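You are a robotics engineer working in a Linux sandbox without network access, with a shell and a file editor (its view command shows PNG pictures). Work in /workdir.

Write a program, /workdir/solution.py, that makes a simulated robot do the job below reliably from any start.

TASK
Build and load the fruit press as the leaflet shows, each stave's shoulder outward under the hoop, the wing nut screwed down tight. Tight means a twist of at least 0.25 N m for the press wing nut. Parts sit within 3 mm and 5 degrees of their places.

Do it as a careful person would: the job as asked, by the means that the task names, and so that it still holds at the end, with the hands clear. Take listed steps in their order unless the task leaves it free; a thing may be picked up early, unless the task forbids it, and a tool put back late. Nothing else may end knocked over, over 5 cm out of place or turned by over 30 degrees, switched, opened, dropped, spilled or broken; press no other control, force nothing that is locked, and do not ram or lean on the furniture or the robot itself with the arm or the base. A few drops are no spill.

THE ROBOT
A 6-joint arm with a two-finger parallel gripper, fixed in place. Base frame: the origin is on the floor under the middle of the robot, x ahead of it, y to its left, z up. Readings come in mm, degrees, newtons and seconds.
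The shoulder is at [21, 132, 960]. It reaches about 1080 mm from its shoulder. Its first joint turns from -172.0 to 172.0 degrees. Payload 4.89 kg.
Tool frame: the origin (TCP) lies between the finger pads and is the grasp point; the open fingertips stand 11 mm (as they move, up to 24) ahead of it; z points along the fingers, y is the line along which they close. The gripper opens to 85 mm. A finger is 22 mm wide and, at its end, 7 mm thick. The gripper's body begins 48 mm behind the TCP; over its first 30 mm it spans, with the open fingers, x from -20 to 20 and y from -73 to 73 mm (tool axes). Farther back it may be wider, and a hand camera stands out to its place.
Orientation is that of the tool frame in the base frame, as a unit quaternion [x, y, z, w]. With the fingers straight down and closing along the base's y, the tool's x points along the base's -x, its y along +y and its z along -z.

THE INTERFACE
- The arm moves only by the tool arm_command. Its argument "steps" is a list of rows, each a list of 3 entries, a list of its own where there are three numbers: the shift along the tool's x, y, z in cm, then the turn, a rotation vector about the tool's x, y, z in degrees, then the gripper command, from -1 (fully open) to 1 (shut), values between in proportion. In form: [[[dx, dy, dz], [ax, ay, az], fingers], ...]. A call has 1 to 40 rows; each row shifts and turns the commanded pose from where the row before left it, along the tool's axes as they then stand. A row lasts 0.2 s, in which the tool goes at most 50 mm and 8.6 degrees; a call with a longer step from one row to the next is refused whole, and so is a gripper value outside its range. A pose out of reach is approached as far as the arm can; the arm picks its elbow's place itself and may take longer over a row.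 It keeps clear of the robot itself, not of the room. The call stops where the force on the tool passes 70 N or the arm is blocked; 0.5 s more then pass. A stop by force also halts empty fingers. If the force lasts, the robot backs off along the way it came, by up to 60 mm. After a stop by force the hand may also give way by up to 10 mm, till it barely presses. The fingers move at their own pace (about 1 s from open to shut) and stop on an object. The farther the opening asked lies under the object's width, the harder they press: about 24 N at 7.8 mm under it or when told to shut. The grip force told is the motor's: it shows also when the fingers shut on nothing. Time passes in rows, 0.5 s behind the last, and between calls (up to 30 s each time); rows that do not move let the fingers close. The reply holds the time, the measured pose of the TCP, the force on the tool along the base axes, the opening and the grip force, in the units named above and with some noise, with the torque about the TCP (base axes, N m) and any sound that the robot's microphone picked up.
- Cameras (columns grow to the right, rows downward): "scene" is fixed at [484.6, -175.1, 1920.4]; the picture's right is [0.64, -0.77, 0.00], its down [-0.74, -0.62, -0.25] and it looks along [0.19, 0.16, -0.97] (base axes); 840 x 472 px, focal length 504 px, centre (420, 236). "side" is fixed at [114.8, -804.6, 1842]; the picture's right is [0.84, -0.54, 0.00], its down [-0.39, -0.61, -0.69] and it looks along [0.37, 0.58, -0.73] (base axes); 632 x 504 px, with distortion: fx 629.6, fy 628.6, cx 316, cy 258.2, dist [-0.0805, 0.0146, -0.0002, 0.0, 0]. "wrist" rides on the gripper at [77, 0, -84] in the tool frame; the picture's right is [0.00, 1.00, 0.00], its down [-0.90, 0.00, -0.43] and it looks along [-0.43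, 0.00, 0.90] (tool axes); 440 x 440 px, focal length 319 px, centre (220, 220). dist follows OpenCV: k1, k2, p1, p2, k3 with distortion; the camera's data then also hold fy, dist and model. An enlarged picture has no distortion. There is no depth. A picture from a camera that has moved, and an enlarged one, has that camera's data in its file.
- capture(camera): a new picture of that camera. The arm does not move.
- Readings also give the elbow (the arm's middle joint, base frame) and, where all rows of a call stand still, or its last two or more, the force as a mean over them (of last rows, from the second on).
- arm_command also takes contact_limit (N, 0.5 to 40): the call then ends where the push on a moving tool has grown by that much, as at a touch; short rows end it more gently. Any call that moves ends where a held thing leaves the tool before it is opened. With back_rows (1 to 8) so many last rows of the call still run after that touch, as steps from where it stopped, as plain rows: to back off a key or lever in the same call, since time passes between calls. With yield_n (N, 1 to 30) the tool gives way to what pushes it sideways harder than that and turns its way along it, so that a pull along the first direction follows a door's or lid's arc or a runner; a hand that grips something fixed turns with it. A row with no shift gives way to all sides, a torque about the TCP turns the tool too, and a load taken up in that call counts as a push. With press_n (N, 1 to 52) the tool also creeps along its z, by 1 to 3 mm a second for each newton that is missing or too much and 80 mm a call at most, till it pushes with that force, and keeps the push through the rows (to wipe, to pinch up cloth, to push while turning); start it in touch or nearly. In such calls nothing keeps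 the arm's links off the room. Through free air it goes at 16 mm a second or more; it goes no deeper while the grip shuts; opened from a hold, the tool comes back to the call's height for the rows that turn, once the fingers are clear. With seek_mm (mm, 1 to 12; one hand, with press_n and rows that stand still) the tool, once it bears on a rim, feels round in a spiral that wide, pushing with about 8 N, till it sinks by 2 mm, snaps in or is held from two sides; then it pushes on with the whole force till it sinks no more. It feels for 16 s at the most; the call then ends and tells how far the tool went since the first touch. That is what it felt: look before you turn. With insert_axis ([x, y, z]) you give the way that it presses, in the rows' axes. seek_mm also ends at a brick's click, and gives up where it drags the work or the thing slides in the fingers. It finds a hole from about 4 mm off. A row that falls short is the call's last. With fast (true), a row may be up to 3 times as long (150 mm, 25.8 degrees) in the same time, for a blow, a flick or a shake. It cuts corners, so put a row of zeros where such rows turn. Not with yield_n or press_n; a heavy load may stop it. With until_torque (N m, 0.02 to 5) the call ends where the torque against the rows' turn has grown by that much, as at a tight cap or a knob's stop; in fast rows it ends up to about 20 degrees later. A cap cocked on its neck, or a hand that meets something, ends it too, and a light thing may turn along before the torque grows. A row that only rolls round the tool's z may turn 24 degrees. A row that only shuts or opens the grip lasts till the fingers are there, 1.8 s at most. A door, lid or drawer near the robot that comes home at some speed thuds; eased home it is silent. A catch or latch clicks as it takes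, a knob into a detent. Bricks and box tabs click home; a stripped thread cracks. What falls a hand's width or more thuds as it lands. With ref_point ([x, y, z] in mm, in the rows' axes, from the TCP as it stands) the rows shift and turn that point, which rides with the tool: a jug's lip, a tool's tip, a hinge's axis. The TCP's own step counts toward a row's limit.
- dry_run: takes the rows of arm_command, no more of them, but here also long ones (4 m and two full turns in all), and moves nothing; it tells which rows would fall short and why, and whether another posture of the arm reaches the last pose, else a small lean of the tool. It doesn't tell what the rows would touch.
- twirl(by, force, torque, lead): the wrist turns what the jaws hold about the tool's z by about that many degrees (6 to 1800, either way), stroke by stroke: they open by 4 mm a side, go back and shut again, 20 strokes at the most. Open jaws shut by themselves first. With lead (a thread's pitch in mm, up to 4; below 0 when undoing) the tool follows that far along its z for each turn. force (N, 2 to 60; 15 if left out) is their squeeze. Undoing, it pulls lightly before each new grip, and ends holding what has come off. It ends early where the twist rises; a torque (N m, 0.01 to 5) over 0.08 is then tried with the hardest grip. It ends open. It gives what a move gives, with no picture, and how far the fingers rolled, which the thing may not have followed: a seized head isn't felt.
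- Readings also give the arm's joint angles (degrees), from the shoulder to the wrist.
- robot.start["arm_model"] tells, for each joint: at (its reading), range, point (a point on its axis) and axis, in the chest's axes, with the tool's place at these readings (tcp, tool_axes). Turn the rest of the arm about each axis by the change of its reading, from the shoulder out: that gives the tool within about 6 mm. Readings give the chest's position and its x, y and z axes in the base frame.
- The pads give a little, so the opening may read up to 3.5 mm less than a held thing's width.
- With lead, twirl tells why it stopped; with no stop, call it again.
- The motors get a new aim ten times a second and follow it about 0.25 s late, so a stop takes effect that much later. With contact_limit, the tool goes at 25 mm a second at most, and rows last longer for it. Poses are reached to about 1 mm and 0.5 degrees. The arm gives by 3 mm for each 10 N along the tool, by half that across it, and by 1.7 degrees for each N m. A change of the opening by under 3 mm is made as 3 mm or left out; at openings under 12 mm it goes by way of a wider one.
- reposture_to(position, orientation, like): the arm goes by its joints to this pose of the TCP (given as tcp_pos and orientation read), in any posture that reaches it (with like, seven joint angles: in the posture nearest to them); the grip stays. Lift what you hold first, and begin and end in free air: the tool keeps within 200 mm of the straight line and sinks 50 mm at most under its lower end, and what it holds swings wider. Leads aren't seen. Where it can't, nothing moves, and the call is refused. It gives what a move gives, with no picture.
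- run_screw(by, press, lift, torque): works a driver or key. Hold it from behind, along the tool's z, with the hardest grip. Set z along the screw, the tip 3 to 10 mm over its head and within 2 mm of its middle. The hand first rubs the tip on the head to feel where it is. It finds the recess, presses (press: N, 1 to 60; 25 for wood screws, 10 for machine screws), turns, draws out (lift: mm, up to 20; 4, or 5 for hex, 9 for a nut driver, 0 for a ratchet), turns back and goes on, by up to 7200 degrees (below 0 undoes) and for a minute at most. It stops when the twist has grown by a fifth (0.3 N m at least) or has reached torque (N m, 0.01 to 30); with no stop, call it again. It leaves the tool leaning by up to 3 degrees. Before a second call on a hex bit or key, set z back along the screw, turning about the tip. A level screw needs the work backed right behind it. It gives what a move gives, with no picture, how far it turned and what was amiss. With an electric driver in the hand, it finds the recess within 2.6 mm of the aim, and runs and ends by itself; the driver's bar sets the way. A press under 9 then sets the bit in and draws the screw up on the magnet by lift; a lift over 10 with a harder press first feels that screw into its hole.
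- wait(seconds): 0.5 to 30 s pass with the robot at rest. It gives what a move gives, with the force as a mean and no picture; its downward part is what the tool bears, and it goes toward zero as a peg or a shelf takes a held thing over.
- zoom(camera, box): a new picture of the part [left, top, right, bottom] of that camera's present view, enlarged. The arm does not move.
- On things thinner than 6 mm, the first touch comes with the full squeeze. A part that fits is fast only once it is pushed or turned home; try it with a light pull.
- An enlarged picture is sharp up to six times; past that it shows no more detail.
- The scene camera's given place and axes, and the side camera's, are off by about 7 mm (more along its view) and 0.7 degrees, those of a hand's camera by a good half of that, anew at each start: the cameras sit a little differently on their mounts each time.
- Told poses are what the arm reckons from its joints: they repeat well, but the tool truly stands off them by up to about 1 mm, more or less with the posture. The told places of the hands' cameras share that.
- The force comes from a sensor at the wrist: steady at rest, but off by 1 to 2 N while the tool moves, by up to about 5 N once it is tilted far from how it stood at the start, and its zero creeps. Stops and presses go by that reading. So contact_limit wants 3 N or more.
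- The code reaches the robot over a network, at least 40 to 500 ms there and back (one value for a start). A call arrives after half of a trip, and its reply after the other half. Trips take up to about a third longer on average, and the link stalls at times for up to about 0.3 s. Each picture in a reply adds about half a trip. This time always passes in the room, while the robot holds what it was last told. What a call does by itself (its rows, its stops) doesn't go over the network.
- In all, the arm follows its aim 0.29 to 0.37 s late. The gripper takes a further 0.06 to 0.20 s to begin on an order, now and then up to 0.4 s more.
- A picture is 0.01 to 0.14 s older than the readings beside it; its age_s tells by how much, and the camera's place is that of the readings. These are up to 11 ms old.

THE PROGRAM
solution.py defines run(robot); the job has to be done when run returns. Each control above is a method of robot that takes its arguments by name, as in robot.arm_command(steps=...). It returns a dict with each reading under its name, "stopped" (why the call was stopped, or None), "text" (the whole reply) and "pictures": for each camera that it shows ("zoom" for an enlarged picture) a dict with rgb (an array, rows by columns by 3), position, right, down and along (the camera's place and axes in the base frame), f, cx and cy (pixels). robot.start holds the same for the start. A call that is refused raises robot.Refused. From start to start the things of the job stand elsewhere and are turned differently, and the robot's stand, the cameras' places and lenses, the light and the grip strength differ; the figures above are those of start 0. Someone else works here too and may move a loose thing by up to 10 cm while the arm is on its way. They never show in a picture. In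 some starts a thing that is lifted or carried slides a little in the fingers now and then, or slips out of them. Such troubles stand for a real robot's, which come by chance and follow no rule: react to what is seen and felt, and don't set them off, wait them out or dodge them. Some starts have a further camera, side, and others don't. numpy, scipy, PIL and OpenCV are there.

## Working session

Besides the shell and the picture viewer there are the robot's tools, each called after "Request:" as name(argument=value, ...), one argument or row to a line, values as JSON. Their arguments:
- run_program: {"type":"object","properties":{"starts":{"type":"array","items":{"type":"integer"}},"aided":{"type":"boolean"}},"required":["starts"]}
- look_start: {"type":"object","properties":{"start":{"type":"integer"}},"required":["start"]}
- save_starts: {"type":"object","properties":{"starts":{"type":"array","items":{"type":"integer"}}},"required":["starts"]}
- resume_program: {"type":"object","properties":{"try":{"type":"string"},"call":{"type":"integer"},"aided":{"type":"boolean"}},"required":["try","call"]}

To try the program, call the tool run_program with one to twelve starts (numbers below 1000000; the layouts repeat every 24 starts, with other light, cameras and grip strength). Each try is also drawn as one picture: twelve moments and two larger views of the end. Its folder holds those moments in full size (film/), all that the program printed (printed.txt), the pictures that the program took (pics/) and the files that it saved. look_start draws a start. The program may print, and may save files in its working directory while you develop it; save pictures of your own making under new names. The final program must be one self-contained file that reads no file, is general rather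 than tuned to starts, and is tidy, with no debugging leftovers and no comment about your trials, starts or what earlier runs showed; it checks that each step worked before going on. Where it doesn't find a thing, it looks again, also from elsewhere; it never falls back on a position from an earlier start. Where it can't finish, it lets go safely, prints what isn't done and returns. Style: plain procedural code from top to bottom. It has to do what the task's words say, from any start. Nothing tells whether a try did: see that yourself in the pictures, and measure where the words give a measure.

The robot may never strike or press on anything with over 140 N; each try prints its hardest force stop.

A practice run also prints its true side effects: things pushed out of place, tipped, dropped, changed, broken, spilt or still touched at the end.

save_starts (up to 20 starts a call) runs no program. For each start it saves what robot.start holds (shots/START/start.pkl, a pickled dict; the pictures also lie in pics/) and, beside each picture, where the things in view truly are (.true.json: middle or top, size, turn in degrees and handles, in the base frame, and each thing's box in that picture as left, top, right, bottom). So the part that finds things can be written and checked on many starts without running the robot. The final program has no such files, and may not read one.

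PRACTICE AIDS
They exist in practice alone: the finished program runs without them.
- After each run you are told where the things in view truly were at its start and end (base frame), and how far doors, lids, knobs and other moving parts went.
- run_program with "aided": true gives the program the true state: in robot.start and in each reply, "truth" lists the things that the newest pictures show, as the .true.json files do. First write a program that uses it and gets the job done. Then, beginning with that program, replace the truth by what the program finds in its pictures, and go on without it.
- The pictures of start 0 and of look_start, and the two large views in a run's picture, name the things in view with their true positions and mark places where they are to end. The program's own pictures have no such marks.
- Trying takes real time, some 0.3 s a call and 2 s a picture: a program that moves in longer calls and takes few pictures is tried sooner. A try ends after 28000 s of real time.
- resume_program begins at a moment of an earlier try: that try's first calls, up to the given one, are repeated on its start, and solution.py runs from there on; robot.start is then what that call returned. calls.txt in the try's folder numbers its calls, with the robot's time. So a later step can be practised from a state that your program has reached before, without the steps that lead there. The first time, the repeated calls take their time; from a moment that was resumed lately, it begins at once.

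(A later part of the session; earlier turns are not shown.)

```bash
cd /workdir && ls && cat build.sh && wc -l src/*.py dev/tail.py && cat src/a_head.py src/b_shapes.py
```

```text
build.sh
data
dev
lib0.py
m0.png
m1.png
mont.py
pics
runs
shots
solution.py
src
start0
#!/bin/bash
cd /workdir; if [ "$1" = final ]; then cat src/*.py > solution.py; else cat src/*.py dev/tail.py $@ > solution.py; fi
python -c "import ast;ast.parse(open('solution.py').read())" && python -m pyflakes solution.py 2>/dev/null; wc -l solution.py
  113 src/a_head.py
  117 src/b_shapes.py
  115 src/c_arm.py
   84 src/d_cam.py
  111 src/e_fit.py
  228 src/f_find.py
  167 src/g_plan.py
   71 src/h_look.py
  209 src/i_steps.py
   57 dev/tail.py
 1272 total
"""Builds and loads the fruit press in the order of its leaflet.

The wrist camera surveys the table and is calibrated on the press base. Every part is
then looked at again, gripped, measured in the hand, set down by touch and checked.
Lengths are in mm and angles in degrees; a pose is a 4 x 4 matrix in the base frame.
"""
import itertools

import cv2
import numpy as np
from scipy import ndimage
from scipy.optimize import least_squares
from scipy.spatial import ConvexHull
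from scipy.spatial.transform import Rotation

UP = np.array([0.0, 0.0, 1.0])

# The press. Its frame lies on the basket floor, at the spindle, with x along the rib.
FLOOR_OVER_TABLE = 42.0
POCKET_DEPTH = 16.0
POCKET_RADIUS = 64.0
SPINDLE_TOP = 136.0
SHOULDER = 78.0
BUNDLE_HEIGHT = 60.0
BOARD_HEIGHT = 12.0
BLOCK_SIDE = 21.0
BLOCK_OFFSET = 21.0

# The wrist camera in the tool frame.
CAMERA_PLACE = np.array([77.0, 0.0, -83.0])
CAMERA_AXES = np.array([[0.0, 1.0, 0.0], [-0.9027, 0.0, -0.4303], [-0.4303, 0.0, 0.9027]])
CAMERA_FOCAL = 318.9
CAMERA_SIZE = 440

# How far a fit may move a pose, along and round its three axes.
MOUNT_SPREAD = (4.0, 4.0, 7.0, 0.5, 0.5, 0.5)
STANDING = (8.0, 8.0, 0.2, 0.1, 0.1, 30.0)
TUMBLED = (15.0, 15.0, 15.0, 20.0, 20.0, 20.0)
GRIPPED = (3.0, 0.4, 3.0, 0.4, 5.0, 1.0)

# Colours against the table's: log(R/G), log(B/G) and the range of the log of the brightness.
COLOURS = {"table": [(0.0, 0.0, -0.42, 0.2)], "dark": [(0.02, 0.01, -9.0, -0.62)],
           "white": [(0.05, -0.05, 0.1, 9.0)], "red": [(0.58, -0.02, -9.0, 9.0)],
           "pale": [(0.11, -0.18, -0.9, 9.0), (0.18, -0.27, 0.0, 9.0)],
           "oak": [(0.28, -0.37, -9.0, 0.1)], "brown": [(0.29, -0.2, -9.0, -0.15)]}
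WOODS = ("pale", "oak", "brown")
RELEASE = 7.0
CELL = 4.0
CROWD = ("pulp bundle", "stave", "block", "wing nut")
FIXTURES = ("base", "spindle", "leaflet", "rack")


# ---------------------------------------------------------------- poses

def pose(place=(0, 0, 0), yaw=0.0, pitch=0.0, roll=0.0):
    result = np.eye(4)
    result[:3, :3] = Rotation.from_euler("ZYX", [yaw, pitch, roll], degrees=True).as_matrix()
    result[:3, 3] = place
    return result


def tool_pose(place, yaw=0.0, lean=0.0):
    """Fingers down; yaw points away from the camera, and the fingers lean that way."""
    return pose(place, yaw, 180.0 - lean)


def inverse(frame):
    return np.linalg.inv(frame)


def apply(frame, points):
    return np.asarray(points, float) @ frame[:3, :3].T + frame[:3, 3]


def shifted(frame, shift):
    result = frame.copy()
    result[:3, 3] += shift
    return result


def nudged(frame, change):
    """The frame moved along and turned about its own axes by six numbers."""
    step = np.eye(4)
    step[:3, :3] = Rotation.from_rotvec(change[3:], degrees=True).as_matrix()
    step[:3, 3] = change[:3]
    return frame @ step


def turn_between(first, second):
    return Rotation.from_matrix(first[:3, :3].T @ second[:3, :3]).as_rotvec(degrees=True)


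def blend(first, second, share):
    result = nudged(first, np.r_[0, 0, 0, share * turn_between(first, second)])
    return shifted(result, share * (second[:3, 3] - first[:3, 3]))


def heading(vector):
    return float(np.degrees(np.arctan2(vector[1], vector[0])))


def direction(angle):
    return np.array([np.cos(np.radians(angle)), np.sin(np.radians(angle)), 0.0])


def wrapped(angle, period=360.0):
    return (angle + period / 2) % period - period / 2


def norm(vectors):
    return np.sqrt(np.einsum("...i,...i", vectors, vectors))




# ---------------------------------------------------------------- shapes

def prism(outline, *heights):
    return np.array([(x, y, z) for z in heights for x, y in outline], float)


def oblong(left, right, half):
    return [(x, y) for x in (left, right) for y in (-half, half)]


def arc(radius, first=0.0, last=360.0, count=25, middle=0.0):
    return [(middle + radius * direction(angle)[0], radius * direction(angle)[1])
            for angle in np.linspace(first, last, count)]


def half_moon(radius, gap, middle, *heights):
    """A disc's part beyond a chord; the origin lies that middle's way from the disc's centre."""
    angle = np.degrees(np.arccos(gap / radius))
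    return prism(arc(radius, -angle, angle, 13, -middle), *heights)


def ball(radius, middle):
    return np.vstack([prism(arc(radius * direction(angle)[0], count=13), radius * direction(angle)[1])
                      for angle in range(-75, 76, 30)]) + middle


def surface_points(pieces, spacing):
    points = []
    for piece in pieces:
        for a, b, c in piece[ConvexHull(piece).simplices]:
            count = int(np.ceil(max(norm([b - a, c - b, a - c])) / spacing))
            i, j = np.triu_indices(count + 1)
            points.append(a + np.outer(i, b - a) / count + np.outer(count - j, c - a) / count)
    points = np.vstack(pieces + points)
    return points[np.unique(np.round(points / (0.7 * spacing)), axis=0, return_index=True)[1]]


def outside(planes, points):
    """About how far points lie outside the convex pieces with these faces; below zero within them."""
    return np.min([(points @ plane[:, :3].T + plane[:, 3]).max(1) for plane in planes], axis=0)


def shape(colour, count, pieces, turns=(), spacing=4.0):
    """A kind of thing: convex pieces that stand on z = 0, and the turns that leave it looking the same."""
    corners = np.vstack(pieces)
    middle = (corners.min(0) + corners.max(0)) / 2
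    surface = surface_points(pieces, spacing)
    chance = np.random.default_rng(0)
    cloud = chance.uniform(corners.min(0) - 10, corners.max(0) + 10, (6000, 3))
    planes = [ConvexHull(piece).equations for piece in pieces]
    depth = outside(planes, cloud)
    return {"colour": colour, "count": count, "pieces": pieces, "corners": corners, "middle": middle,
            "radius": norm(corners - middle).max(), "surface": surface, "planes": planes,
            "inner": cloud[depth < 0][:50], "shell": cloud[(depth > 4) & (depth < 10) & (cloud[:, 2] > 0)][:70],
            "twins": [pose(middle, *turn) @ pose(-middle) for turn in ((0, 0, 0), *turns)]}


FLIP = [(0, 0, 180)]
TONGUE = oblong(-6.7, 1.4, 14.8) + [(2.7, -7.5), (3.1, 0), (2.7, 7.5)]
SHAPES = {
    "base": shape("red", 1, [prism(arc(95, count=49), 28, 52), prism(arc(80.5, count=11), 52, 58),
                             prism(oblong(-122, -121, 8.5) + oblong(-91, -90, 16.5), 33, 42)]
                  + [apply(pose(yaw=angle), piece) for angle in (0, 120, 240)
                     for piece in (prism(oblong(70, 114, 12), 0, 7), prism(oblong(66, 86, 10), 7, 28))], (), 5),
    "spindle": shape("steel", 1, [prism(arc(7, count=13), 0, SPINDLE_TOP)], (), 3),
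    "leaflet": shape("white", 1, [np.vstack([prism(oblong(0, 8, 210), 0), prism(oblong(160, 168, 210), 248)])], (), 8),
    "rack": shape("brown", 1, [prism(oblong(-53, 53, 116), 0, 24)], (), 5),
    "pulp bundle": shape("pale", 2, [np.vstack([half_moon(47.3, 10.3, 29.5, 0, BUNDLE_HEIGHT),
                                                half_moon(50, 9, 29.5, 8, BUNDLE_HEIGHT - 8)])], FLIP),
    "board": shape("pale", 2, [half_moon(53, 8.6, 31, 0, BOARD_HEIGHT)], FLIP),
    "stave": shape("oak", 10, [np.vstack([prism(oblong(-5.3, 5.3, 13.4), 0), prism(oblong(-6.7, 6.7, 14.8), 1, SHOULDER)]),
                               np.vstack([prism(TONGUE, SHOULDER, 95.6), prism(oblong(-6.7, -3, 14.8), 103.0)])]),
    "hoop": shape("dark", 1, [prism(arc(68.4, angle, angle + 15, 2) + arc(72.4, angle, angle + 15, 2), 0, 18)
                              for angle in range(0, 360, 15)]
                  + [prism(oblong(71 * side, 94 * side, 7), 0, 18) for side in (-1, 1)], FLIP),
    "block": shape("brown", 4, [prism(oblong(-38.6, 38.6, 10.7), 0, BLOCK_SIDE)], [(0, 0, 90), (0, 0, 180), (0, 0, 270)]),
    "wing nut": shape("red", 1, [prism(arc(30), 0, 6), prism(arc(18.1), 6, 34),
                                 prism(arc(6, count=13), -54, 54)[:, ::-1] + 26 * UP,
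                                 ball(9.3, (-54, 0, 26)), ball(9.3, (54, 0, 26))]),
}


def base_edges():
    """Points on the edges of the base's bright top faces, each with the way that leads off its face."""
    edges = [(89.5 * way + 52 * UP, -way) for way in map(direction, range(0, 360, 4))]
    for angle in range(18, 360, 36):
        out, along = direction(angle), direction(angle + 90)
        for apothem, side, spread in ((76.6, 1, 1.5), (71.3, -1, 1), (56.7, 1, 1), (52.4, -1, 1)):
            edges += [(apothem * out + spread * step * along + 58 * UP, side * out) for step in range(-12, 13, 4)]
        edges += [(step * out + 15.25 * side * along + 58 * UP, -side * along)
                  for step in range(60, 70, 3) for side in (-1, 1)]
    edges += [(np.array([step * end, 5.5 * side, 50]), np.array([0, side, 0]))
              for step in range(15, 46, 3) for end in (-1, 1) for side in (-1, 1)]
    edges += [(5 * way + (FLOOR_OVER_TABLE + SPINDLE_TOP) * UP, way) for way in map(direction, range(0, 360, 10))]
    return np.array(edges).transpose(1, 0, 2)


BASE_EDGES = base_edges()


def hand_boxes(width):
    """The gripper and its camera at an opening, as the low and high corners of boxes in the tool frame."""
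    tip, half = fingertip(width), width / 2
    finger = [((-11, half, tip - 38), (11, half + 7, tip)),
              ((-11, half + 7, tip - 38), (11, half + 14, tip - 12)),
              ((-14, half, -48), (14, min(half + 32, 74), tip - 35)),
              ((-19.5, half - 4, -48), (19.5, half + 16, tip - 39))]
    other = [((x, -far, z), (wide, -near, deep)) for (x, near, z), (wide, far, deep) in finger]
    body = [((-20, -62 - width / 7, -84), (20, 62 + width / 7, -48)), ((-39, -39, -200), (39, 39, -80)),
            ((-58, -18, -115), (-37, 18, -77)), ((37, -14, -115), (102, 14, -76))]
    return np.array(finger + other + body, float)


def box_corners(box):
    return np.array(list(itertools.product(*box.T)))
```

```bash
cd /workdir && cat src/c_arm.py src/d_cam.py src/e_fit.py
```

```text
# ---------------------------------------------------------------- the arm

def measure_arm(start):
    """Link lengths from the arm model that the robot reports."""
    model = start["arm_model"]
    point, across = np.array(model["point"]), np.array(model["axis"][1])

    def span(first, second):
        step = point[second] - point[first]
        return norm(step - across * (step @ across))

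    return {"axis": point[0] + start["chest position"], "upper": span(1, 3), "fore": span(3, 4),
            "wrist": span(4, 6) ** 2 - ((point[6] - point[5]) @ model["axis"][6]) ** 2,
            "side": (point[6] - point[0]) @ across,
            "hand": (model["tcp"] - point[5]) @ model["axis"][6], "roll": model["range"][6][1]}


def posture(arm, tool):
    """Where the arm's joints lie for a tool pose, how much reach is left, and the last joint's angle."""
    along = tool[:3, 2]
    knuckle = tool[:3, 3] - arm["hand"] * along
    offset = knuckle - arm["axis"]
    swing = heading(offset) - np.degrees(np.arcsin(min(1.0, arm["side"] / norm(offset[:2]))))
    across = direction(swing + 90)
    out = np.cross(along, across)
    out /= norm(out)
    wrist = knuckle - np.sqrt(arm["wrist"]) * out
    reach = wrist - arm["side"] * across - arm["axis"]
    length = norm(reach)
    foot = (length ** 2 + arm["upper"] ** 2 - arm["fore"] ** 2) / (2 * length)
    rise = np.sqrt(max(0.0, arm["upper"] ** 2 - foot ** 2))
    elbow = arm["axis"] + (foot * reach + rise * np.cross(reach, across)) / length
    roll = np.degrees(np.arctan2(along @ np.cross(tool[:3, 0], out), -tool[:3, 0] @ out))
    return {"joints": np.array([elbow, arm["axis"] + reach, wrist, knuckle]),
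            "spare": arm["upper"] + arm["fore"] - length, "roll": roll}


def reachable(arm, tool, spare=4.0):
    stance = posture(arm, tool)
    return stance["spare"] > spare and abs(stance["roll"]) < arm["roll"] - 3


def grip_command(width):
    return float(np.clip(1 - width / 42.5, -1, 1))


def fingertip(width):
    """How far the fingertips stand ahead of the TCP at an opening."""
    return np.sqrt(57.5 ** 2 - (width / 2 - 5.5) ** 2) - 33


def take_reading(job, reply):
    job["tool"] = np.eye(4)
    job["tool"][:3, :3] = Rotation.from_quat(reply["orientation"]).as_matrix()
    job["tool"][:3, 3] = reply["tcp_pos"]
    job["width"] = reply["grip_width"]
    job["force"] = np.array(reply["ft_force"])
    return reply


def move(job, path, step=45.0, turn=8.0, **options):
    """Leads the tool through a list of poses. False where it touched something or fell short."""
    stops = [job["aim"]]
    for goal in path:
        start = stops[-1]
        count = int(np.ceil(max(norm(goal[:3, 3] - start[:3, 3]) / step,
                                norm(turn_between(start, goal)) / turn, 1)))
        stops += [blend(start, goal, (k + 1) / count) for k in range(count)]
    stops.append(stops[-1])
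    for first in range(0, len(stops) - 1, 40):
        part = stops[first:first + 41]
        rows = [[((inverse(a) @ b)[:3, 3] / 10).tolist(), turn_between(a, b).tolist(),
                 grip_command(job["opening"])] for a, b in zip(part, part[1:])]
        reply = take_reading(job, job["robot"].arm_command(steps=rows, **options))
        if reply["stopped"] or "out of reach" in reply["text"]:
            job["aim"] = job["tool"]
            return False
        job["aim"] = part[-1]
    if not options:
        gap = norm(job["tool"][:3, 3] - job["aim"][:3, 3])
        job["aim"] = blend(job["aim"], job["tool"], 1.0 if gap > 3 else 0.3)
    return True


def set_grip(job, opening):
    job["opening"] = opening
    rows = [[[0, 0, 0], [0, 0, 0], grip_command(opening)]] * 2
    take_reading(job, job["robot"].arm_command(steps=rows))


def swing_path(arm, start, goal):
    """Poses from one place in free air to another, turning the way that the last joint allows."""
    ends = [frame[:3, 3] - arm["axis"] for frame in (start, goal)]
    rolls = [posture(arm, frame)["roll"] for frame in (start, goal)]
    swings = [heading(end) for end in ends]
    plain = [pose(yaw=-swing) @ nudged(frame, [0, 0, 0, 0, 0, -roll])
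             for frame, swing, roll in zip((start, goal), swings, rolls)]
    count = int(max(norm(ends[1] - ends[0]) / 42, abs(rolls[1] - rolls[0] - swings[1] + swings[0]) / 7)) + 1
    path = []
    for share in np.arange(1, count) / count:
        swing, roll, radius, height = np.array([1 - share, share]) @ [
            [swing, roll, norm(end[:2]), end[2]] for swing, roll, end in zip(swings, rolls, ends)]
        frame = nudged(pose(yaw=swing) @ blend(*plain, share), [0, 0, 0, 0, 0, roll])
        frame[:3, 3] = arm["axis"] + radius * direction(swing) + height * UP
        path.append(drawn_in(arm, frame))
    return path + [goal]


def drawn_in(arm, tool, spare=4.0):
    """The pose, pulled toward the robot as far as it takes to be within reach."""
    while (short := spare - posture(arm, tool)["spare"]) > 0:
        tool = shifted(tool, -(short + 0.5) * direction(heading(tool[:3, 3] - arm["axis"])))
    return tool


# ---------------------------------------------------------------- pictures

def camera_pose(tool):
    frame = np.eye(4)
    frame[:3, :3], frame[:3, 3] = CAMERA_AXES.T, CAMERA_PLACE
    return tool @ frame


def viewing_pose(target, distance, yaw, lean=0.0):
    """The tool pose that puts the target in the middle of the wrist picture."""
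    camera = camera_pose(tool_pose((0, 0, 0), yaw, lean))
    return tool_pose(target - distance * camera[:3, 2] - camera[:3, 3], yaw, lean)


def make_view(picture, tool, width):
    told = np.eye(4)
    told[:3, :3] = Rotation.from_matrix(
        np.array([picture["right"], picture["down"], picture["along"]]).T).as_matrix()
    told[:3, 3] = picture["position"]
    return {"told": told, "camera": told, "f": picture["f"], "rgb": picture["rgb"], "tool": tool,
            "width": width, "centre": np.array([picture["cx"], picture["cy"]]) - 0.5}


def take_view(job, target=None, radius=None):
    """A wrist picture; with a target, one that is enlarged to show that radius round it."""
    if target is None:
        picture = job["robot"].capture(camera="wrist")["pictures"]["wrist"]
    else:
        seen = apply(inverse(camera_pose(job["tool"])), target)
        half = int(np.clip(radius * CAMERA_FOCAL / seen[2], 40, CAMERA_SIZE / 2 - 10))
        middle = np.clip(CAMERA_SIZE / 2 + CAMERA_FOCAL * seen[:2] / seen[2], half, CAMERA_SIZE - half)
        box = [int(value) + side * half for side in (-1, 1) for value in middle]
        picture = job["robot"].zoom(camera="wrist", box=box)["pictures"]["zoom"]
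    return prepare_view(job, make_view(picture, job["tool"], job["width"]))


def log_colours(rgb):
    red, green, blue = np.log(cv2.GaussianBlur(rgb.astype(np.float32), (0, 0), 0.8) + 3).transpose(2, 0, 1)
    return np.dstack([red - green, blue - green, green])


def prepare_view(job, view):
    """Adds the true camera, the part of the picture that the hand leaves clear, and the colours."""
    view["camera"] = nudged(view["told"], job["mount"])
    boxes = [apply(view["tool"], box_corners(box)) for box in hand_boxes(view["width"])[:8]]
    view["clear"] = 1 - cv2.dilate(hull_mask(view, boxes), np.ones((9, 9))).astype(np.float32)
    tints = log_colours(view["rgb"])
    view["brightness"] = tints[..., 2] + 0.6 * tints[..., 0]
    tints[..., :2] -= job["cast"]
    table = tints[..., 2][(norm(tints[..., :2]) < 0.03) & (view["clear"] > 0) & (tints[..., 2] > 4)]
    tints[..., 2] -= np.percentile(table, 55) if len(table) > 4000 else 5.0
    tints[..., :2] += np.maximum(tints[..., :1] - 0.6, 0) * np.float32([-1, 0.2])
    a, b, level = tints.transpose(2, 0, 1)
    costs = {}
    for name, samples in COLOURS.items():
        cost = np.min([(a - red) ** 2 + (b - blue) ** 2 + 0.16 * (level - level.clip(low, high)) ** 2
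                       for red, blue, low, high in samples], axis=0)
        costs[name] = cv2.morphologyEx(cost, cv2.MORPH_CLOSE, np.ones((5, 5))) if name in ("pale", "brown") else cost
    least = np.min(list(costs.values()), axis=0)
    odds = {name: np.exp((least - cost) / 0.005) for name, cost in costs.items()}
    view["colours"] = {name: value / sum(odds.values()) for name, value in odds.items()}
    view["tints"] = tints * np.float32([1, 1, 0.25])
    return view


def hull_mask(view, pieces):
    mask = np.zeros(view["rgb"].shape[:2], np.uint8)
    for piece in pieces:
        hull = cv2.convexHull(project(view, piece).clip(-9000, 9000).astype(np.float32))
        cv2.fillConvexPoly(mask, np.round(hull * 16).astype(np.int32), 1, shift=4)
    return mask


def project(view, points):
    seen = (points - view["camera"][:3, 3]) @ view["camera"][:3, :3]
    return view["centre"] + view["f"] * seen[..., :2] / np.maximum(seen[..., 2:], 1.0)


def sample(image, pixels):
    """The image's values at a list or a table of pixel places."""
    if not len(pixels):
        return np.zeros(pixels.shape[:-1] + image.shape[2:])
    values = cv2.remap(image, pixels.reshape(len(pixels), -1, 2).astype(np.float32), None, cv2.INTER_LINEAR)
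    return values.reshape(pixels.shape[:-1] + image.shape[2:])


# ---------------------------------------------------------------- fitting shapes to pictures

def middle_of(thing):
    return apply(thing["pose"], SHAPES[thing["kind"]]["middle"])


def points_of(thing):
    return apply(thing["pose"], SHAPES[thing["kind"]]["surface"])


def scale_at(view, place):
    """Pixels for each mm at a place."""
    return view["f"] / max(30.0, (place - view["camera"][:3, 3]) @ view["camera"][:3, 2])


def outline(thing, view):
    """Points along a thing's silhouette, and the outward direction in the picture at each."""
    pieces = [apply(thing["pose"], piece) for piece in SHAPES[thing["kind"]]["pieces"]]
    points, normals = [], []
    for piece in pieces:
        pixels = project(view, piece)
        order = cv2.convexHull(pixels.astype(np.float32), returnPoints=False)[:, 0]
        onward = np.append(order[1:], order[0])
        sides = pixels[onward] - pixels[order]
        lengths = norm(sides)
        ends = np.cumsum(lengths)
        marks = np.arange(2.0, ends[-1], max(3.0, ends[-1] / 120))
        index = np.searchsorted(ends, marks)
        share = ((ends[index] - marks) / lengths[index])[:, None]
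        points.append(share * piece[order[index]] + (1 - share) * piece[onward[index]])
        normals.append(sides[index, ::-1] * (1, -1) / lengths[index, None])
    points, normals = np.vstack(points), np.vstack(normals)
    outer = sample(hull_mask(view, pieces), project(view, points) + 2.5 * normals) == 0
    return points[outer], normals[outer]


def silhouette_edges(thing, view):
    """A thing's outline, and an image of the tints and of how well each pixel suits the thing."""
    colour = SHAPES[thing["kind"]]["colour"]
    if colour not in view:
        like = sum(view["colours"][name] for name in WOODS) if colour in WOODS else view["colours"][colour]
        view[colour] = np.dstack([view["tints"], cv2.dilate(2 * like + view["colours"][colour], np.ones((3, 3)))])
    return *outline(thing, view), view[colour]


def top_edges(thing, view):
    """The base's top faces, which are told from what lies round them by their brightness."""
    points, ways = apply(thing["pose"], BASE_EDGES[0]), BASE_EDGES[1] @ thing["pose"][:3, :3].T
    pixels = project(view, points)
    normals = (project(view, points + np.cross(UP, ways)) - pixels)[:, ::-1] * (-1, 1)
    normals *= np.sign(np.sum((project(view, points + ways) - pixels) * normals, axis=1))[:, None]
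    return points, normals / norm(normals)[:, None], view["brightness"]


def find_edges(view, points, normals, image, reach, step):
    """Where the image falls most along each normal, and by how much."""
    offsets = np.arange(-reach - step, reach + step + 0.1, 0.5)
    lines = project(view, points)[:, None] + normals[:, None] * offsets[:, None]
    profile = np.cumsum(sample(image, lines), axis=1)
    span = int(2 * step)
    inner = (profile[:, span:-span] - profile[:, :-2 * span]) / span
    outer = (profile[:, 2 * span:] - profile[:, span:-span]) / span
    falls = inner - outer if image.ndim == 2 else inner[..., 3] * norm((inner - outer)[..., :3])
    offsets = offsets[span:-span] + 0.25
    best = np.argmax(falls * (1 - 0.3 * (offsets / reach) ** 2), axis=1)
    found = project(view, points) + normals * offsets[best][:, None]
    clear = np.minimum(*(sample(view["clear"], found + side * step * normals) for side in (-1, 1))) > 0.9
    return found, np.where(clear & (best > 0) & (best < len(offsets) - 1), falls[np.arange(len(best)), best], 0)


def fit(thing, views, spread, reaches, edges=silhouette_edges, mount=None, about=None):
    """Moves a thing's pose till its edges lie on those in the pictures.

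    spread tells how far it may move along and round the axes of about; reaches, how far off edges are
    sought in each round. With mount, the camera's error is fitted too, and returned.
    """
    about = pose(middle_of(thing)) if about is None else about
    start = inverse(about) @ thing["pose"]
    spread = np.r_[spread, MOUNT_SPREAD if mount is not None else []]
    change = np.r_[np.zeros(6), mount if mount is not None else []]
    for reach in reaches:
        found = []
        for view in views:
            points, normals, image = edges(thing, view)
            scale = scale_at(view, middle_of(thing))
            pixels, falls = find_edges(view, points, normals, image, max(1.5, reach * scale), max(2.0, scale))
            keep = falls > 0.15
            found.append((view, points[keep], normals[keep] / scale, pixels[keep], np.minimum(falls[keep], 0.5)))
        weight = np.concatenate([entry[-1] for entry in found])
        back = inverse(thing["pose"])

        def gaps(values):
            shift = nudged(about, values[:6]) @ start @ back
            for view in views if mount is not None else []:
                view["camera"] = nudged(view["told"], values[6:])
            return np.concatenate([np.sum((project(view, apply(shift, points)) - pixels) * normals, axis=1)
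                                   for view, points, normals, pixels, _ in found])

        slopes = np.array([gaps(change + 0.01 * unit) for unit in np.eye(len(change))])
        now = gaps(change)
        slopes, step = (slopes - now) / 0.01, np.zeros(len(change))
        for _ in range(5):
            trust = weight / (1 + ((now + step @ slopes) / (0.25 * reach + 0.15)) ** 2) / (0.2 * reach) ** 2
            step = -np.linalg.solve((slopes * trust) @ slopes.T + np.diag(spread ** -2.0),
                                    (slopes * trust) @ now + change / spread ** 2)
        change += step
        gaps(change)
        thing["pose"] = nudged(about, change[:6]) @ start
    return change[6:]
```

```bash
cd /workdir && cat src/f_find.py src/g_plan.py
```

```text
# ---------------------------------------------------------------- finding things

def evidence(views, images, low, high, cell):
    """For each cell of a box, the mean of the images over the views that show it."""
    count = np.ceil((np.array(high) - low) / cell).astype(int) + 1
    total = np.zeros((count[2], count[0], count[1], 2), np.float32)
    for view, image in zip(views, images):
        lens = np.array([[view["f"], 0, view["centre"][0]], [0, view["f"], view["centre"][1]], [0, 0, 1]])
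        lens = lens @ inverse(view["camera"])[:3]
        both = np.dstack([image * view["clear"], view["clear"]])
        for k, layer in enumerate(total):
            warp = lens @ [[0, cell, low[0]], [cell, 0, low[1]], [0, 0, low[2] + k * cell], [0, 0, 1]]
            layer += cv2.warpPerspective(both, warp, layer.shape[1::-1], flags=cv2.WARP_INVERSE_MAP + cv2.INTER_LINEAR)
    return (total[..., 0] / np.maximum(total[..., 1], 1.7)).transpose(1, 2, 0)


def cover(things, views, anew=True):
    """Marks in each view how far off the known things are, and which colours they account for."""
    for view in views:
        if anew:
            view["depth"] = np.full(view["clear"].shape, 9000, np.float32)
            view["known"] = {name: np.zeros(view["clear"].shape, np.uint8) for name in COLOURS}
        for thing in things:
            kind = SHAPES[thing["kind"]]
            mask = cv2.dilate(hull_mask(view, [apply(thing["pose"], piece) for piece in kind["pieces"]]), np.ones((5, 5)))
            for name in {"oak": ("oak", "brown"), "white": ("white", "pale", "red", "brown"), "steel": ("dark",)
                         }.get(kind["colour"], (kind["colour"],)):
                view["known"][name] |= mask
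            if thing["kind"] not in ("leaflet", "rack"):
                distance = norm(middle_of(thing) - view["camera"][:3, 3])
                view["depth"][(mask > 0) & (view["depth"] > distance)] = distance


def judge(thing, views):
    """How much of a thing's outline and surface the pictures bear out, and how much of it they show."""
    kind = SHAPES[thing["kind"]]
    hits, fills, sights = [], [], 0.0
    for view in views:
        nearer = view["depth"] < norm(middle_of(thing) - view["camera"][:3, 3]) - 10
        free = view["clear"] * ~nearer
        points, normals, image = silhouette_edges(thing, view)
        scale = scale_at(view, middle_of(thing))
        pixels = project(view, points)
        shown = sample(free, pixels) > 0.9
        found, falls = find_edges(view, points, normals, image, 2.5 * max(1.0, scale), max(2.0, scale))
        hits.append((np.minimum(falls / 0.2, 1) / (1 + (norm(found - pixels) / max(1.1, 0.9 * scale)) ** 4))[shown])
        pixels = project(view, apply(thing["pose"], kind["inner"]))
        fills.append(sample(view["colours"][kind["colour"]], pixels)[sample(free, pixels) > 0.9])
        sights += shown.mean() if len(shown) else 0.0
    match, fill = (sum(map(np.sum, part)) / (sum(map(len, part)) + 1) for part in (hits, fills))
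    thing.update(score=match * min(1.0, fill / 0.7), fill=fill, sights=sights)
    return thing["score"]


def guess_pose(job, name, volume, low, seed, upright):
    """A random search for the pose round a seed that best fills the volume."""
    kind, chance = SHAPES[name], job["chance"]
    probes = np.vstack([kind["inner"], kind["shell"]]) - kind["middle"]
    weights = np.r_[np.full(len(kind["inner"]), 1 / len(kind["inner"])), np.full(len(kind["shell"]), -0.7 / len(kind["shell"]))]
    count, axes = (1500, UP) if upright else (8000, np.ones(3))
    turns = Rotation.from_rotvec(np.outer(chance.uniform(0, 2 * np.pi, count), UP)) if upright else Rotation.random(count, chance)
    places = seed - turns.apply(chance.choice(kind["inner"], count) - kind["middle"])
    for jitter in (6.0, 4.0, 3.0, 2.0, 1.0, 0.0):
        turned = (turns.as_matrix().astype(np.float32) @ probes.T.astype(np.float32)).transpose(0, 2, 1)
        floor = job["table"] - turned[:, :len(kind["inner"]), 2].min(1)
        places[:, 2] = job["table"] + kind["middle"][2] if upright else np.maximum(places[:, 2], floor)
        cells = np.clip(np.round((turned + (places - low)[:, None]) / CELL).astype(int), 0, np.array(volume.shape) - 1)
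        order = np.argsort(-(volume[cells[..., 0], cells[..., 1], cells[..., 2]] @ weights))
        keep = np.repeat(order[:count // 60], 20)
        places = places[keep] + chance.normal(0, jitter, (len(keep), 3))
        wobble = chance.normal(0, jitter / (12 if name == "stave" and upright else kind["radius"]), (len(keep), 3))
        turns = Rotation.from_rotvec(wobble * axes) * turns[keep]
    result = np.eye(4)
    result[:3, :3], result[:3, 3] = turns[0].as_matrix(), places[0]
    if upright:
        result[2, 3] = job["table"] + kind["middle"][2]
    return result @ pose(-kind["middle"])


def best_fit(name, guesses, views, spread, reaches):
    """Fits each guess of a thing's pose to the pictures and gives the best outcome."""
    tries = [{"kind": name, "pose": guess} for guess in guesses]
    for thing in tries:
        fit(thing, views, spread, reaches)
        judge(thing, views)
    return max(tries, key=lambda thing: thing["score"])


def settle(name, guess, views, upright):
    """The best fit of a rough pose, or of one that a stave could be mistaken for."""
    kind, turns = SHAPES[name], [(0, 0, 0)]
    if name == "stave":
        turns = ([(yaw, 0, 0) for yaw in range(0, 360, 45)] if upright else
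                 [(yaw, 0, roll) for yaw in range(0, 360, 90) for roll in (0, 180)])
    guesses = [guess @ pose(kind["middle"], *turn) @ pose(-kind["middle"]) for turn in turns]
    thing = best_fit(name, guesses, views, STANDING if upright else TUMBLED,
                     (12, 8, 5, 3, 2) if name == "rack" else (7, 5, 3, 2, 1.5))
    thing["pose"] = max((thing["pose"] @ twin for twin in kind["twins"]), key=lambda frame: frame[2, 2])
    return thing


def showing(views, place, most=4):
    """The views that show a place best."""
    def merit(view):
        pixel = project(view, place)
        return sample(view["clear"], pixel[None])[0] * scale_at(view, place) * (1 - norm(pixel - 220) / 500)
    return sorted((view for view in views if merit(view) > 0), key=merit, reverse=True)[:most]


def short_of(job, names):
    """Those of the kinds of which not all are known."""
    return [name for name in names if sum(thing["kind"] == name for thing in job["things"]) < SHAPES[name]["count"]]


def unknown_volume(views, colour, low, high):
    """Where the views show a colour; what known things account for counts less."""
    return evidence(views, [view["colours"][colour] * (1 - np.float32(0.6) * view["known"][colour])
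                            for view in views], low, high, CELL)


def seeds_of(job, views, name, low, high):
    """The places in a box that most look like a piece of an unknown thing of a kind, best first."""
    volume = unknown_volume(views, SHAPES[name]["colour"], low, high)
    merit = ndimage.uniform_filter(volume, 3)
    if name != "rack":
        merit -= 0.7 * np.maximum(ndimage.uniform_filter(volume, (25, 25, 1)) - 0.4, 0)
    best = merit.max(2)
    cells = np.argwhere((best == ndimage.maximum_filter(best, 7)) & (best > 0.55))
    cells = cells[np.argsort(-best[tuple(cells.T)])]
    seeds = low + CELL * np.c_[cells, merit.argmax(2)[tuple(cells.T)]]
    return seeds[on_table(job, seeds)]


def search(job, views, names, seeds, upright, patience):
    """Adds things of these kinds, all of one colour, that the views show at the seeds."""
    colour, tried = SHAPES[names[0]]["colour"], []
    for seed in seeds:
        if len(tried) == patience or not (short_of(job, names) or upright and not tried and names[0] in CROWD):
            return
        near = showing(views, seed, 5)
        fresh = [sample(view["colours"][colour] * (1 - view["known"][colour]), project(view, seed[None]))[0] for view in near]
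        if sum(fresh) < max(0.8, 0.4 * len(near)) or any(norm(seed - place) < 30 for place in tried):
            continue
        span = 2 * SHAPES[names[0]]["radius"] + 10
        low = np.r_[seed[:2] - span, job["table"] + 2]
        volume = unknown_volume(near, colour, low, np.r_[seed[:2] + span, seed[2] + 100])
        thing = max((settle(name, guess_pose(job, name, volume, low, seed, upright), near, upright)
                     for name in names), key=lambda found: found["score"])
        if thing["score"] > 0.5 and thing["sights"] > 1.1 and not any(overlap(thing, other) for other in job["things"]):
            job["things"].append(thing)
            cover([thing], views, anew=False)
        else:
            tried.append(seed)


def overlap(thing, other):
    """Whether two things would take up the same room."""
    points = apply(inverse(other["pose"]) @ thing["pose"], SHAPES[thing["kind"]]["inner"])
    return np.mean(outside(SHAPES[other["kind"]]["planes"], points) < 0) > 0.3


def on_table(job, points, margin=15.0):
    return (points[..., :2] @ job["edges"][:, :2].T + job["edges"][:, 2]).max(-1) < -margin


def patches(views, images, low, high, cell=5.0):
    """The patches at the height of low in which the images are bright, as lists of places, largest first."""
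    bright = evidence(views, images, low, (*high[:2], low[2]), cell)[..., 0] > 0.5
    labels, count = ndimage.label(ndimage.binary_opening(bright, iterations=2))
    return sorted((np.argwhere(labels == k + 1) * cell + low[:2] for k in range(count)), key=len, reverse=True)


def map_table(job, views, low, high):
    """Finds the table's edges, and the leaflet by the long edge that it stands on."""
    bare = [((norm(view["tints"][..., :2]) < 0.035) & (view["tints"][..., 2] > -0.2)).astype(np.float32) for view in views]
    job["bare"] = np.vstack([patch for patch in patches(views, bare, low, high) if len(patch) > 100])
    job["edges"] = ConvexHull(job["bare"]).equations
    cover(job["things"], views)
    paper = patches(views, [view["colours"]["white"] for view in views], low, high)
    paper = [patch[on_table(job, patch, 0)] for patch in paper]
    paper = np.vstack([np.zeros((0, 2))] + [patch for patch in paper if len(patch) > 200])
    if len(paper):
        corners = cv2.approxPolyDP(cv2.convexHull(paper.astype(np.float32)), 12, True)[:, 0]
        sides = corners - np.roll(corners, -1, axis=0)
        front = np.argmax(sides[:, 1])
        place = (*(corners[front] - sides[front] / 2), job["table"])
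        guess = pose(place, heading(sides[front]) - 90)
        guesses = [guess @ pose((0, offset, 0)) for offset in range(-160, 161, 40)]
        job["things"].append(best_fit("leaflet", guesses, views, (20, 30, 1, 0.5, 0.5, 10), (25, 15, 10, 6, 4)))


def find_things(job, views, low, high, patience):
    """Looks in a box for what is not known yet: first for things that stand, then for any that have tumbled."""
    cover(job["things"], views)
    for upright in (True, False):
        for names in (["rack"], ["pulp bundle", "board"], ["stave"], ["block"], ["wing nut"], ["hoop"]):
            if short_of(job, names) and (upright or names[0] != "rack") or upright and names[0] in CROWD:
                search(job, views, names, seeds_of(job, views, names[0], low, high), upright, patience)


def look_again(job, views, place):
    """Brings what is known of the loose things round a place up to date."""
    cover(job["things"], views)
    for thing in [thing for thing in job["things"] if is_loose(thing) and norm(middle_of(thing) - place) < 200]:
        upright = thing["pose"][2, 2] > 0.998
        found = best_fit(thing["kind"], [thing["pose"]], views, STANDING if upright else TUMBLED, (4, 2, 1.5, 1))
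        if found["sights"] < 1.2:
            continue
        if found["score"] < 0.85 or not thing.get("sure"):
            found = max(found, settle(thing["kind"], thing["pose"], views, upright), key=lambda one: one["score"])
        if found["score"] < 0.8:
            free = best_fit(thing["kind"], [found["pose"]], views, TUMBLED, (7, 5, 3, 2, 1.5))
            found = free if free["score"] > found["score"] + 0.1 else found
        thing.update(found, sure=found["score"] > 0.75)
        if found["score"] < 0.5:
            forget(job, thing)
    low = np.r_[place[:2] - 170, job["table"] + 2]
    find_things(job, views, low, low + (340, 340, 150), 3)


def is_loose(thing):
    return thing["kind"] not in FIXTURES and "place" not in thing


def forget(job, thing):
    job["things"] = [other for other in job["things"] if other is not thing]


# ---------------------------------------------------------------- planning grips and paths

# For each kind: the axis along which the fingers close, the point between the pads, the width there, a cost.
GRIPS = {
    "pulp bundle": [(0, (-0.6, side * 22, 52), 39.7, 1) for side in (-1, 1)]
                   + [(0, (-1.9, side * 30, 52), 37.2, 0) for side in (-1, 1)] + [(0, (0, 0, 48), 41, 0)],
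    "board": [(0, (-0.7, side * 22, 12), 43.2, 1) for side in (-1, 1)]
             + [(0, (-2.1, side * 31, 12), 40.4, 0) for side in (-1, 1)] + [(0, (0, 0, 12), 44.4, 0)],
    "stave": [(0, (-1.8, 0, 94.5), 10, 0), (1, (-2, 0, 92), 29.6, 3), (0, (0, 0, 58), 13.4, 5), (1, (0, 0, 58), 29.6, 5)],
    "hoop": [(1, (side * 85, 0, 12), 14, 0) for side in (-1, 1)],
    "block": [(1, (offset, 0, 22), 21.5, abs(offset) / 15) for offset in (-28, -22, 0, 22, 28)],
    "wing nut": [(1, (0, 0, 22), 36, 0)],
}


def obstacles(job, *ignored):
    return np.vstack([points_of(thing) for thing in job["things"] if not any(thing is other for other in ignored)])


def clearance(job, tool, width, points, held=None):
    """The least gap, up to 25 mm, that the hand, the wrist and a held thing leave to the points and the table."""
    boxes = hand_boxes(width)
    slack = np.repeat([0.0, 4.0], [8, len(boxes) - 8])
    lowest = tool[2, 3] + np.minimum(boxes[:, 0] * tool[2, :3], boxes[:, 1] * tool[2, :3]).sum(1)
    gaps = [25.0, (lowest[8:] - job["table"]).min() - 8]
    local = apply(inverse(tool), points)
    near = local[np.all((local > boxes[:, 0].min(0) - 25) & (local < boxes[:, 1].max(0) + 25), axis=1)]
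    if len(near):
        gaps.append((norm(np.maximum(np.maximum(boxes[:, :1] - near, near - boxes[:, 1:]), 0)).min(1) - slack).min())
    joints = np.vstack([posture(job["arm"], tool)["joints"], apply(tool, (0, 0, -170))])
    high = points[points[:, 2] > joints[:, 2].min() - 95][::2]
    gaps.append(joints[:, 2].min() - job["table"] - 80)
    for a, b in zip(joints, joints[1:]) if len(high) else ():
        share = np.clip((high - a) @ (b - a) / norm(b - a) ** 2, 0, 1)
        gaps.append(norm(high - a - np.outer(share, b - a)).min() - 70)
    if held:
        kind = SHAPES[held["kind"]]
        near = apply(held["grip"], local)
        near = near[norm(near - kind["middle"]) < kind["radius"] + 25]
        if len(near):
            gaps.append(outside(kind["planes"], near).min())
    return min(gaps)


def lowest_finger(tool, width):
    return min(apply(tool, box_corners(box))[:, 2].min() for box in hand_boxes(width)[:8])


def way_out(tool):
    """The steepest way up that leads along the pads."""
    way = UP - tool[:3, 1] * tool[2, 1]
    return way / norm(way)


def column(job, tool, heights):
    return [drawn_in(job["arm"], shifted(tool, height * way_out(tool))) for height in heights]


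def grips_for(job, thing):
    """The ways to take a thing as it lies: the tool's pose in the thing's frame, and more. Cheapest first."""
    grips = []
    for (axis, point, width, cost), lean, side in itertools.product(GRIPS[thing["kind"]], range(-60, 61, 15), (0, 180)):
        frame = tool_pose(point, side + 90 * (axis == 0), lean) @ pose((0, 0, 11 - fingertip(width)))
        tool = thing["pose"] @ frame
        lift = max(0.0, job["table"] + 1.5 - lowest_finger(tool, width))
        if tool[2, 2] < -0.49 and abs(tool[2, 1]) < 0.6 and lift < 13:
            frame = inverse(thing["pose"]) @ shifted(tool, lift * way_out(tool))
            tilt = max(abs(lean), np.degrees(np.arccos(min(1.0, -tool[2, 2]))))
            grips.append({"kind": thing["kind"], "grip": frame, "width": width, "cost": cost + (tilt / 15) ** 1.5})
    return sorted(grips, key=lambda grip: grip["cost"])


def room_to_take(job, thing, grip, points):
    """The best opening for coming down on a thing, and the gap that the hand then has."""
    tool = thing["pose"] @ grip["grip"]
    if not reachable(job["arm"], shifted(tool, 40 * UP)):
        return 0.0, 0.0
    room, opening = max((min(clearance(job, tool, grip["width"] + extra, points), extra / 2), grip["width"] + extra)
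                        for extra in (22, 14, 8))
    for frame in column(job, tool, (25, 50, 80, 110, 140)):
        if room > 0:
            drawn = norm(frame[:2, 3] - tool[:2, 3]) > 1 and abs(tool[2, 1]) < 0.1
            room = min(room, clearance(job, frame, opening, points, grip if drawn else None))
    return room, opening


def room_to_set(job, goal, grip, points):
    """The gap that the hand has when it lets a thing go at a goal."""
    tool = goal @ grip["grip"]
    if not (reachable(job["arm"], tool) and reachable(job["arm"], shifted(tool, 110 * UP))):
        return 0.0
    if lowest_finger(tool, grip["width"]) < job["table"] + 1:
        return 0.0
    return min(clearance(job, shifted(tool, height * UP), grip["width"] + RELEASE, points) for height in (0, 20, 50))


def plan_move(job, thing, goals, *ignored):
    """The cheapest grip that takes a thing and sets it at one of the goals, or None.

    A goal has a pose and a cost, and may have a cost that depends on which way the camera looks.
    """
    points, best = obstacles(job, thing, *ignored), None
    points = points[np.minimum(norm(points - middle_of(thing)), norm(points - goals[0]["pose"][:3, 3])) < 520]
    for grip in grips_for(job, thing):
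        if best and grip["cost"] >= best["total"]:
            break
        room, opening = room_to_take(job, thing, grip, points)
        if room < 1.5:
            continue
        for goal in goals:
            total = grip["cost"] + goal["cost"] + 12 / room + (goal["pose"] @ grip["grip"])[:3, 0] @ goal["facing"]
            if not best or total < best["total"]:
                gap = room_to_set(job, goal["pose"], grip, points)
                if gap > 0.8 and (not best or total + 4 / gap < best["total"]):
                    best = dict(grip, opening=opening, goal=goal, total=total + 4 / gap)
    return best


def free_spots(job, thing):
    """Goals on the bare table where a thing would stand clear of all else, within easy reach."""
    spots = job["bare"][::7]
    reach = norm(spots - job["arm"]["axis"][:2])
    spots = spots[on_table(job, spots, 70) & (reach > 480) & (reach < 800)]
    others = obstacles(job, thing)[::9, :2]
    room = np.array([norm(others - spot).min() for spot in spots]) - norm(SHAPES[thing["kind"]]["corners"][:, :2]).max()
    costs = norm(spots - middle_of(thing)[:2]) / 150 + 200 / np.clip(room, 1, 80) + 9 * (norm(spots - middle_of(thing)[:2]) < 90)
    goals = []
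    while len(goals) < 32 and costs.min() < 20:
        spot, cost = spots[costs.argmin()], costs.min()
        goals += [{"pose": pose((*spot, job["table"]), yaw), "cost": cost, "facing": np.zeros(3)} for yaw in range(0, 360, 45)]
        costs[norm(spots - spot) < 60] = 99
    return goals


def travel(job, goal):
    """Moves the hand to a pose in free air, as low as what stands between allows."""
    points, held = obstacles(job), job["held"]
    width = job["width"] if held else max(job["width"], job["opening"])
    for rise in range(0, 300, 20):
        height = max(job["aim"][2, 3], goal[2, 3]) + rise
        out, back = ([drawn_in(job["arm"], shifted(end, lift * UP)) for lift in np.linspace(0, height - end[2, 3], 4)]
                     for end in (job["aim"], goal))
        across = swing_path(job["arm"], out[-1], back[-1])
        if all(clearance(job, frame, width, points, held) > 16 for frame in across[:-1]):
            break
    out, back = (way[1:] + way[-1:] if way[-1][2, 3] - way[0][2, 3] > 3 else [] for way in (out, back))
    return move(job, out + across + back[::-1] + [goal])


def look_from(job, target, side, distance, slant=25.5):
    """Takes the camera to where it sees a target from that side of the line from the robot."""
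    radial = heading(target - job["arm"]["axis"])
    eye = target + distance * (np.cos(np.radians(slant)) * UP - np.sin(np.radians(slant)) * direction(radial + side))
    while True:
        sight = target - eye
        tool = tool_pose((0, 0, 0), heading(sight), np.degrees(np.arctan2(norm(sight[:2]), -sight[2])) - 25.5)
        tool[:3, 3] = eye - apply(tool, CAMERA_PLACE)
        if posture(job["arm"], tool)["spare"] < 8:
            eye = eye - 10 * direction(radial)
        elif job["things"] and clearance(job, tool, 85, obstacles(job)) < 20:
            eye = eye + 10 * UP
        else:
            break
    job["opening"] = job["opening"] if job["held"] else 85
    return travel(job, tool)
```

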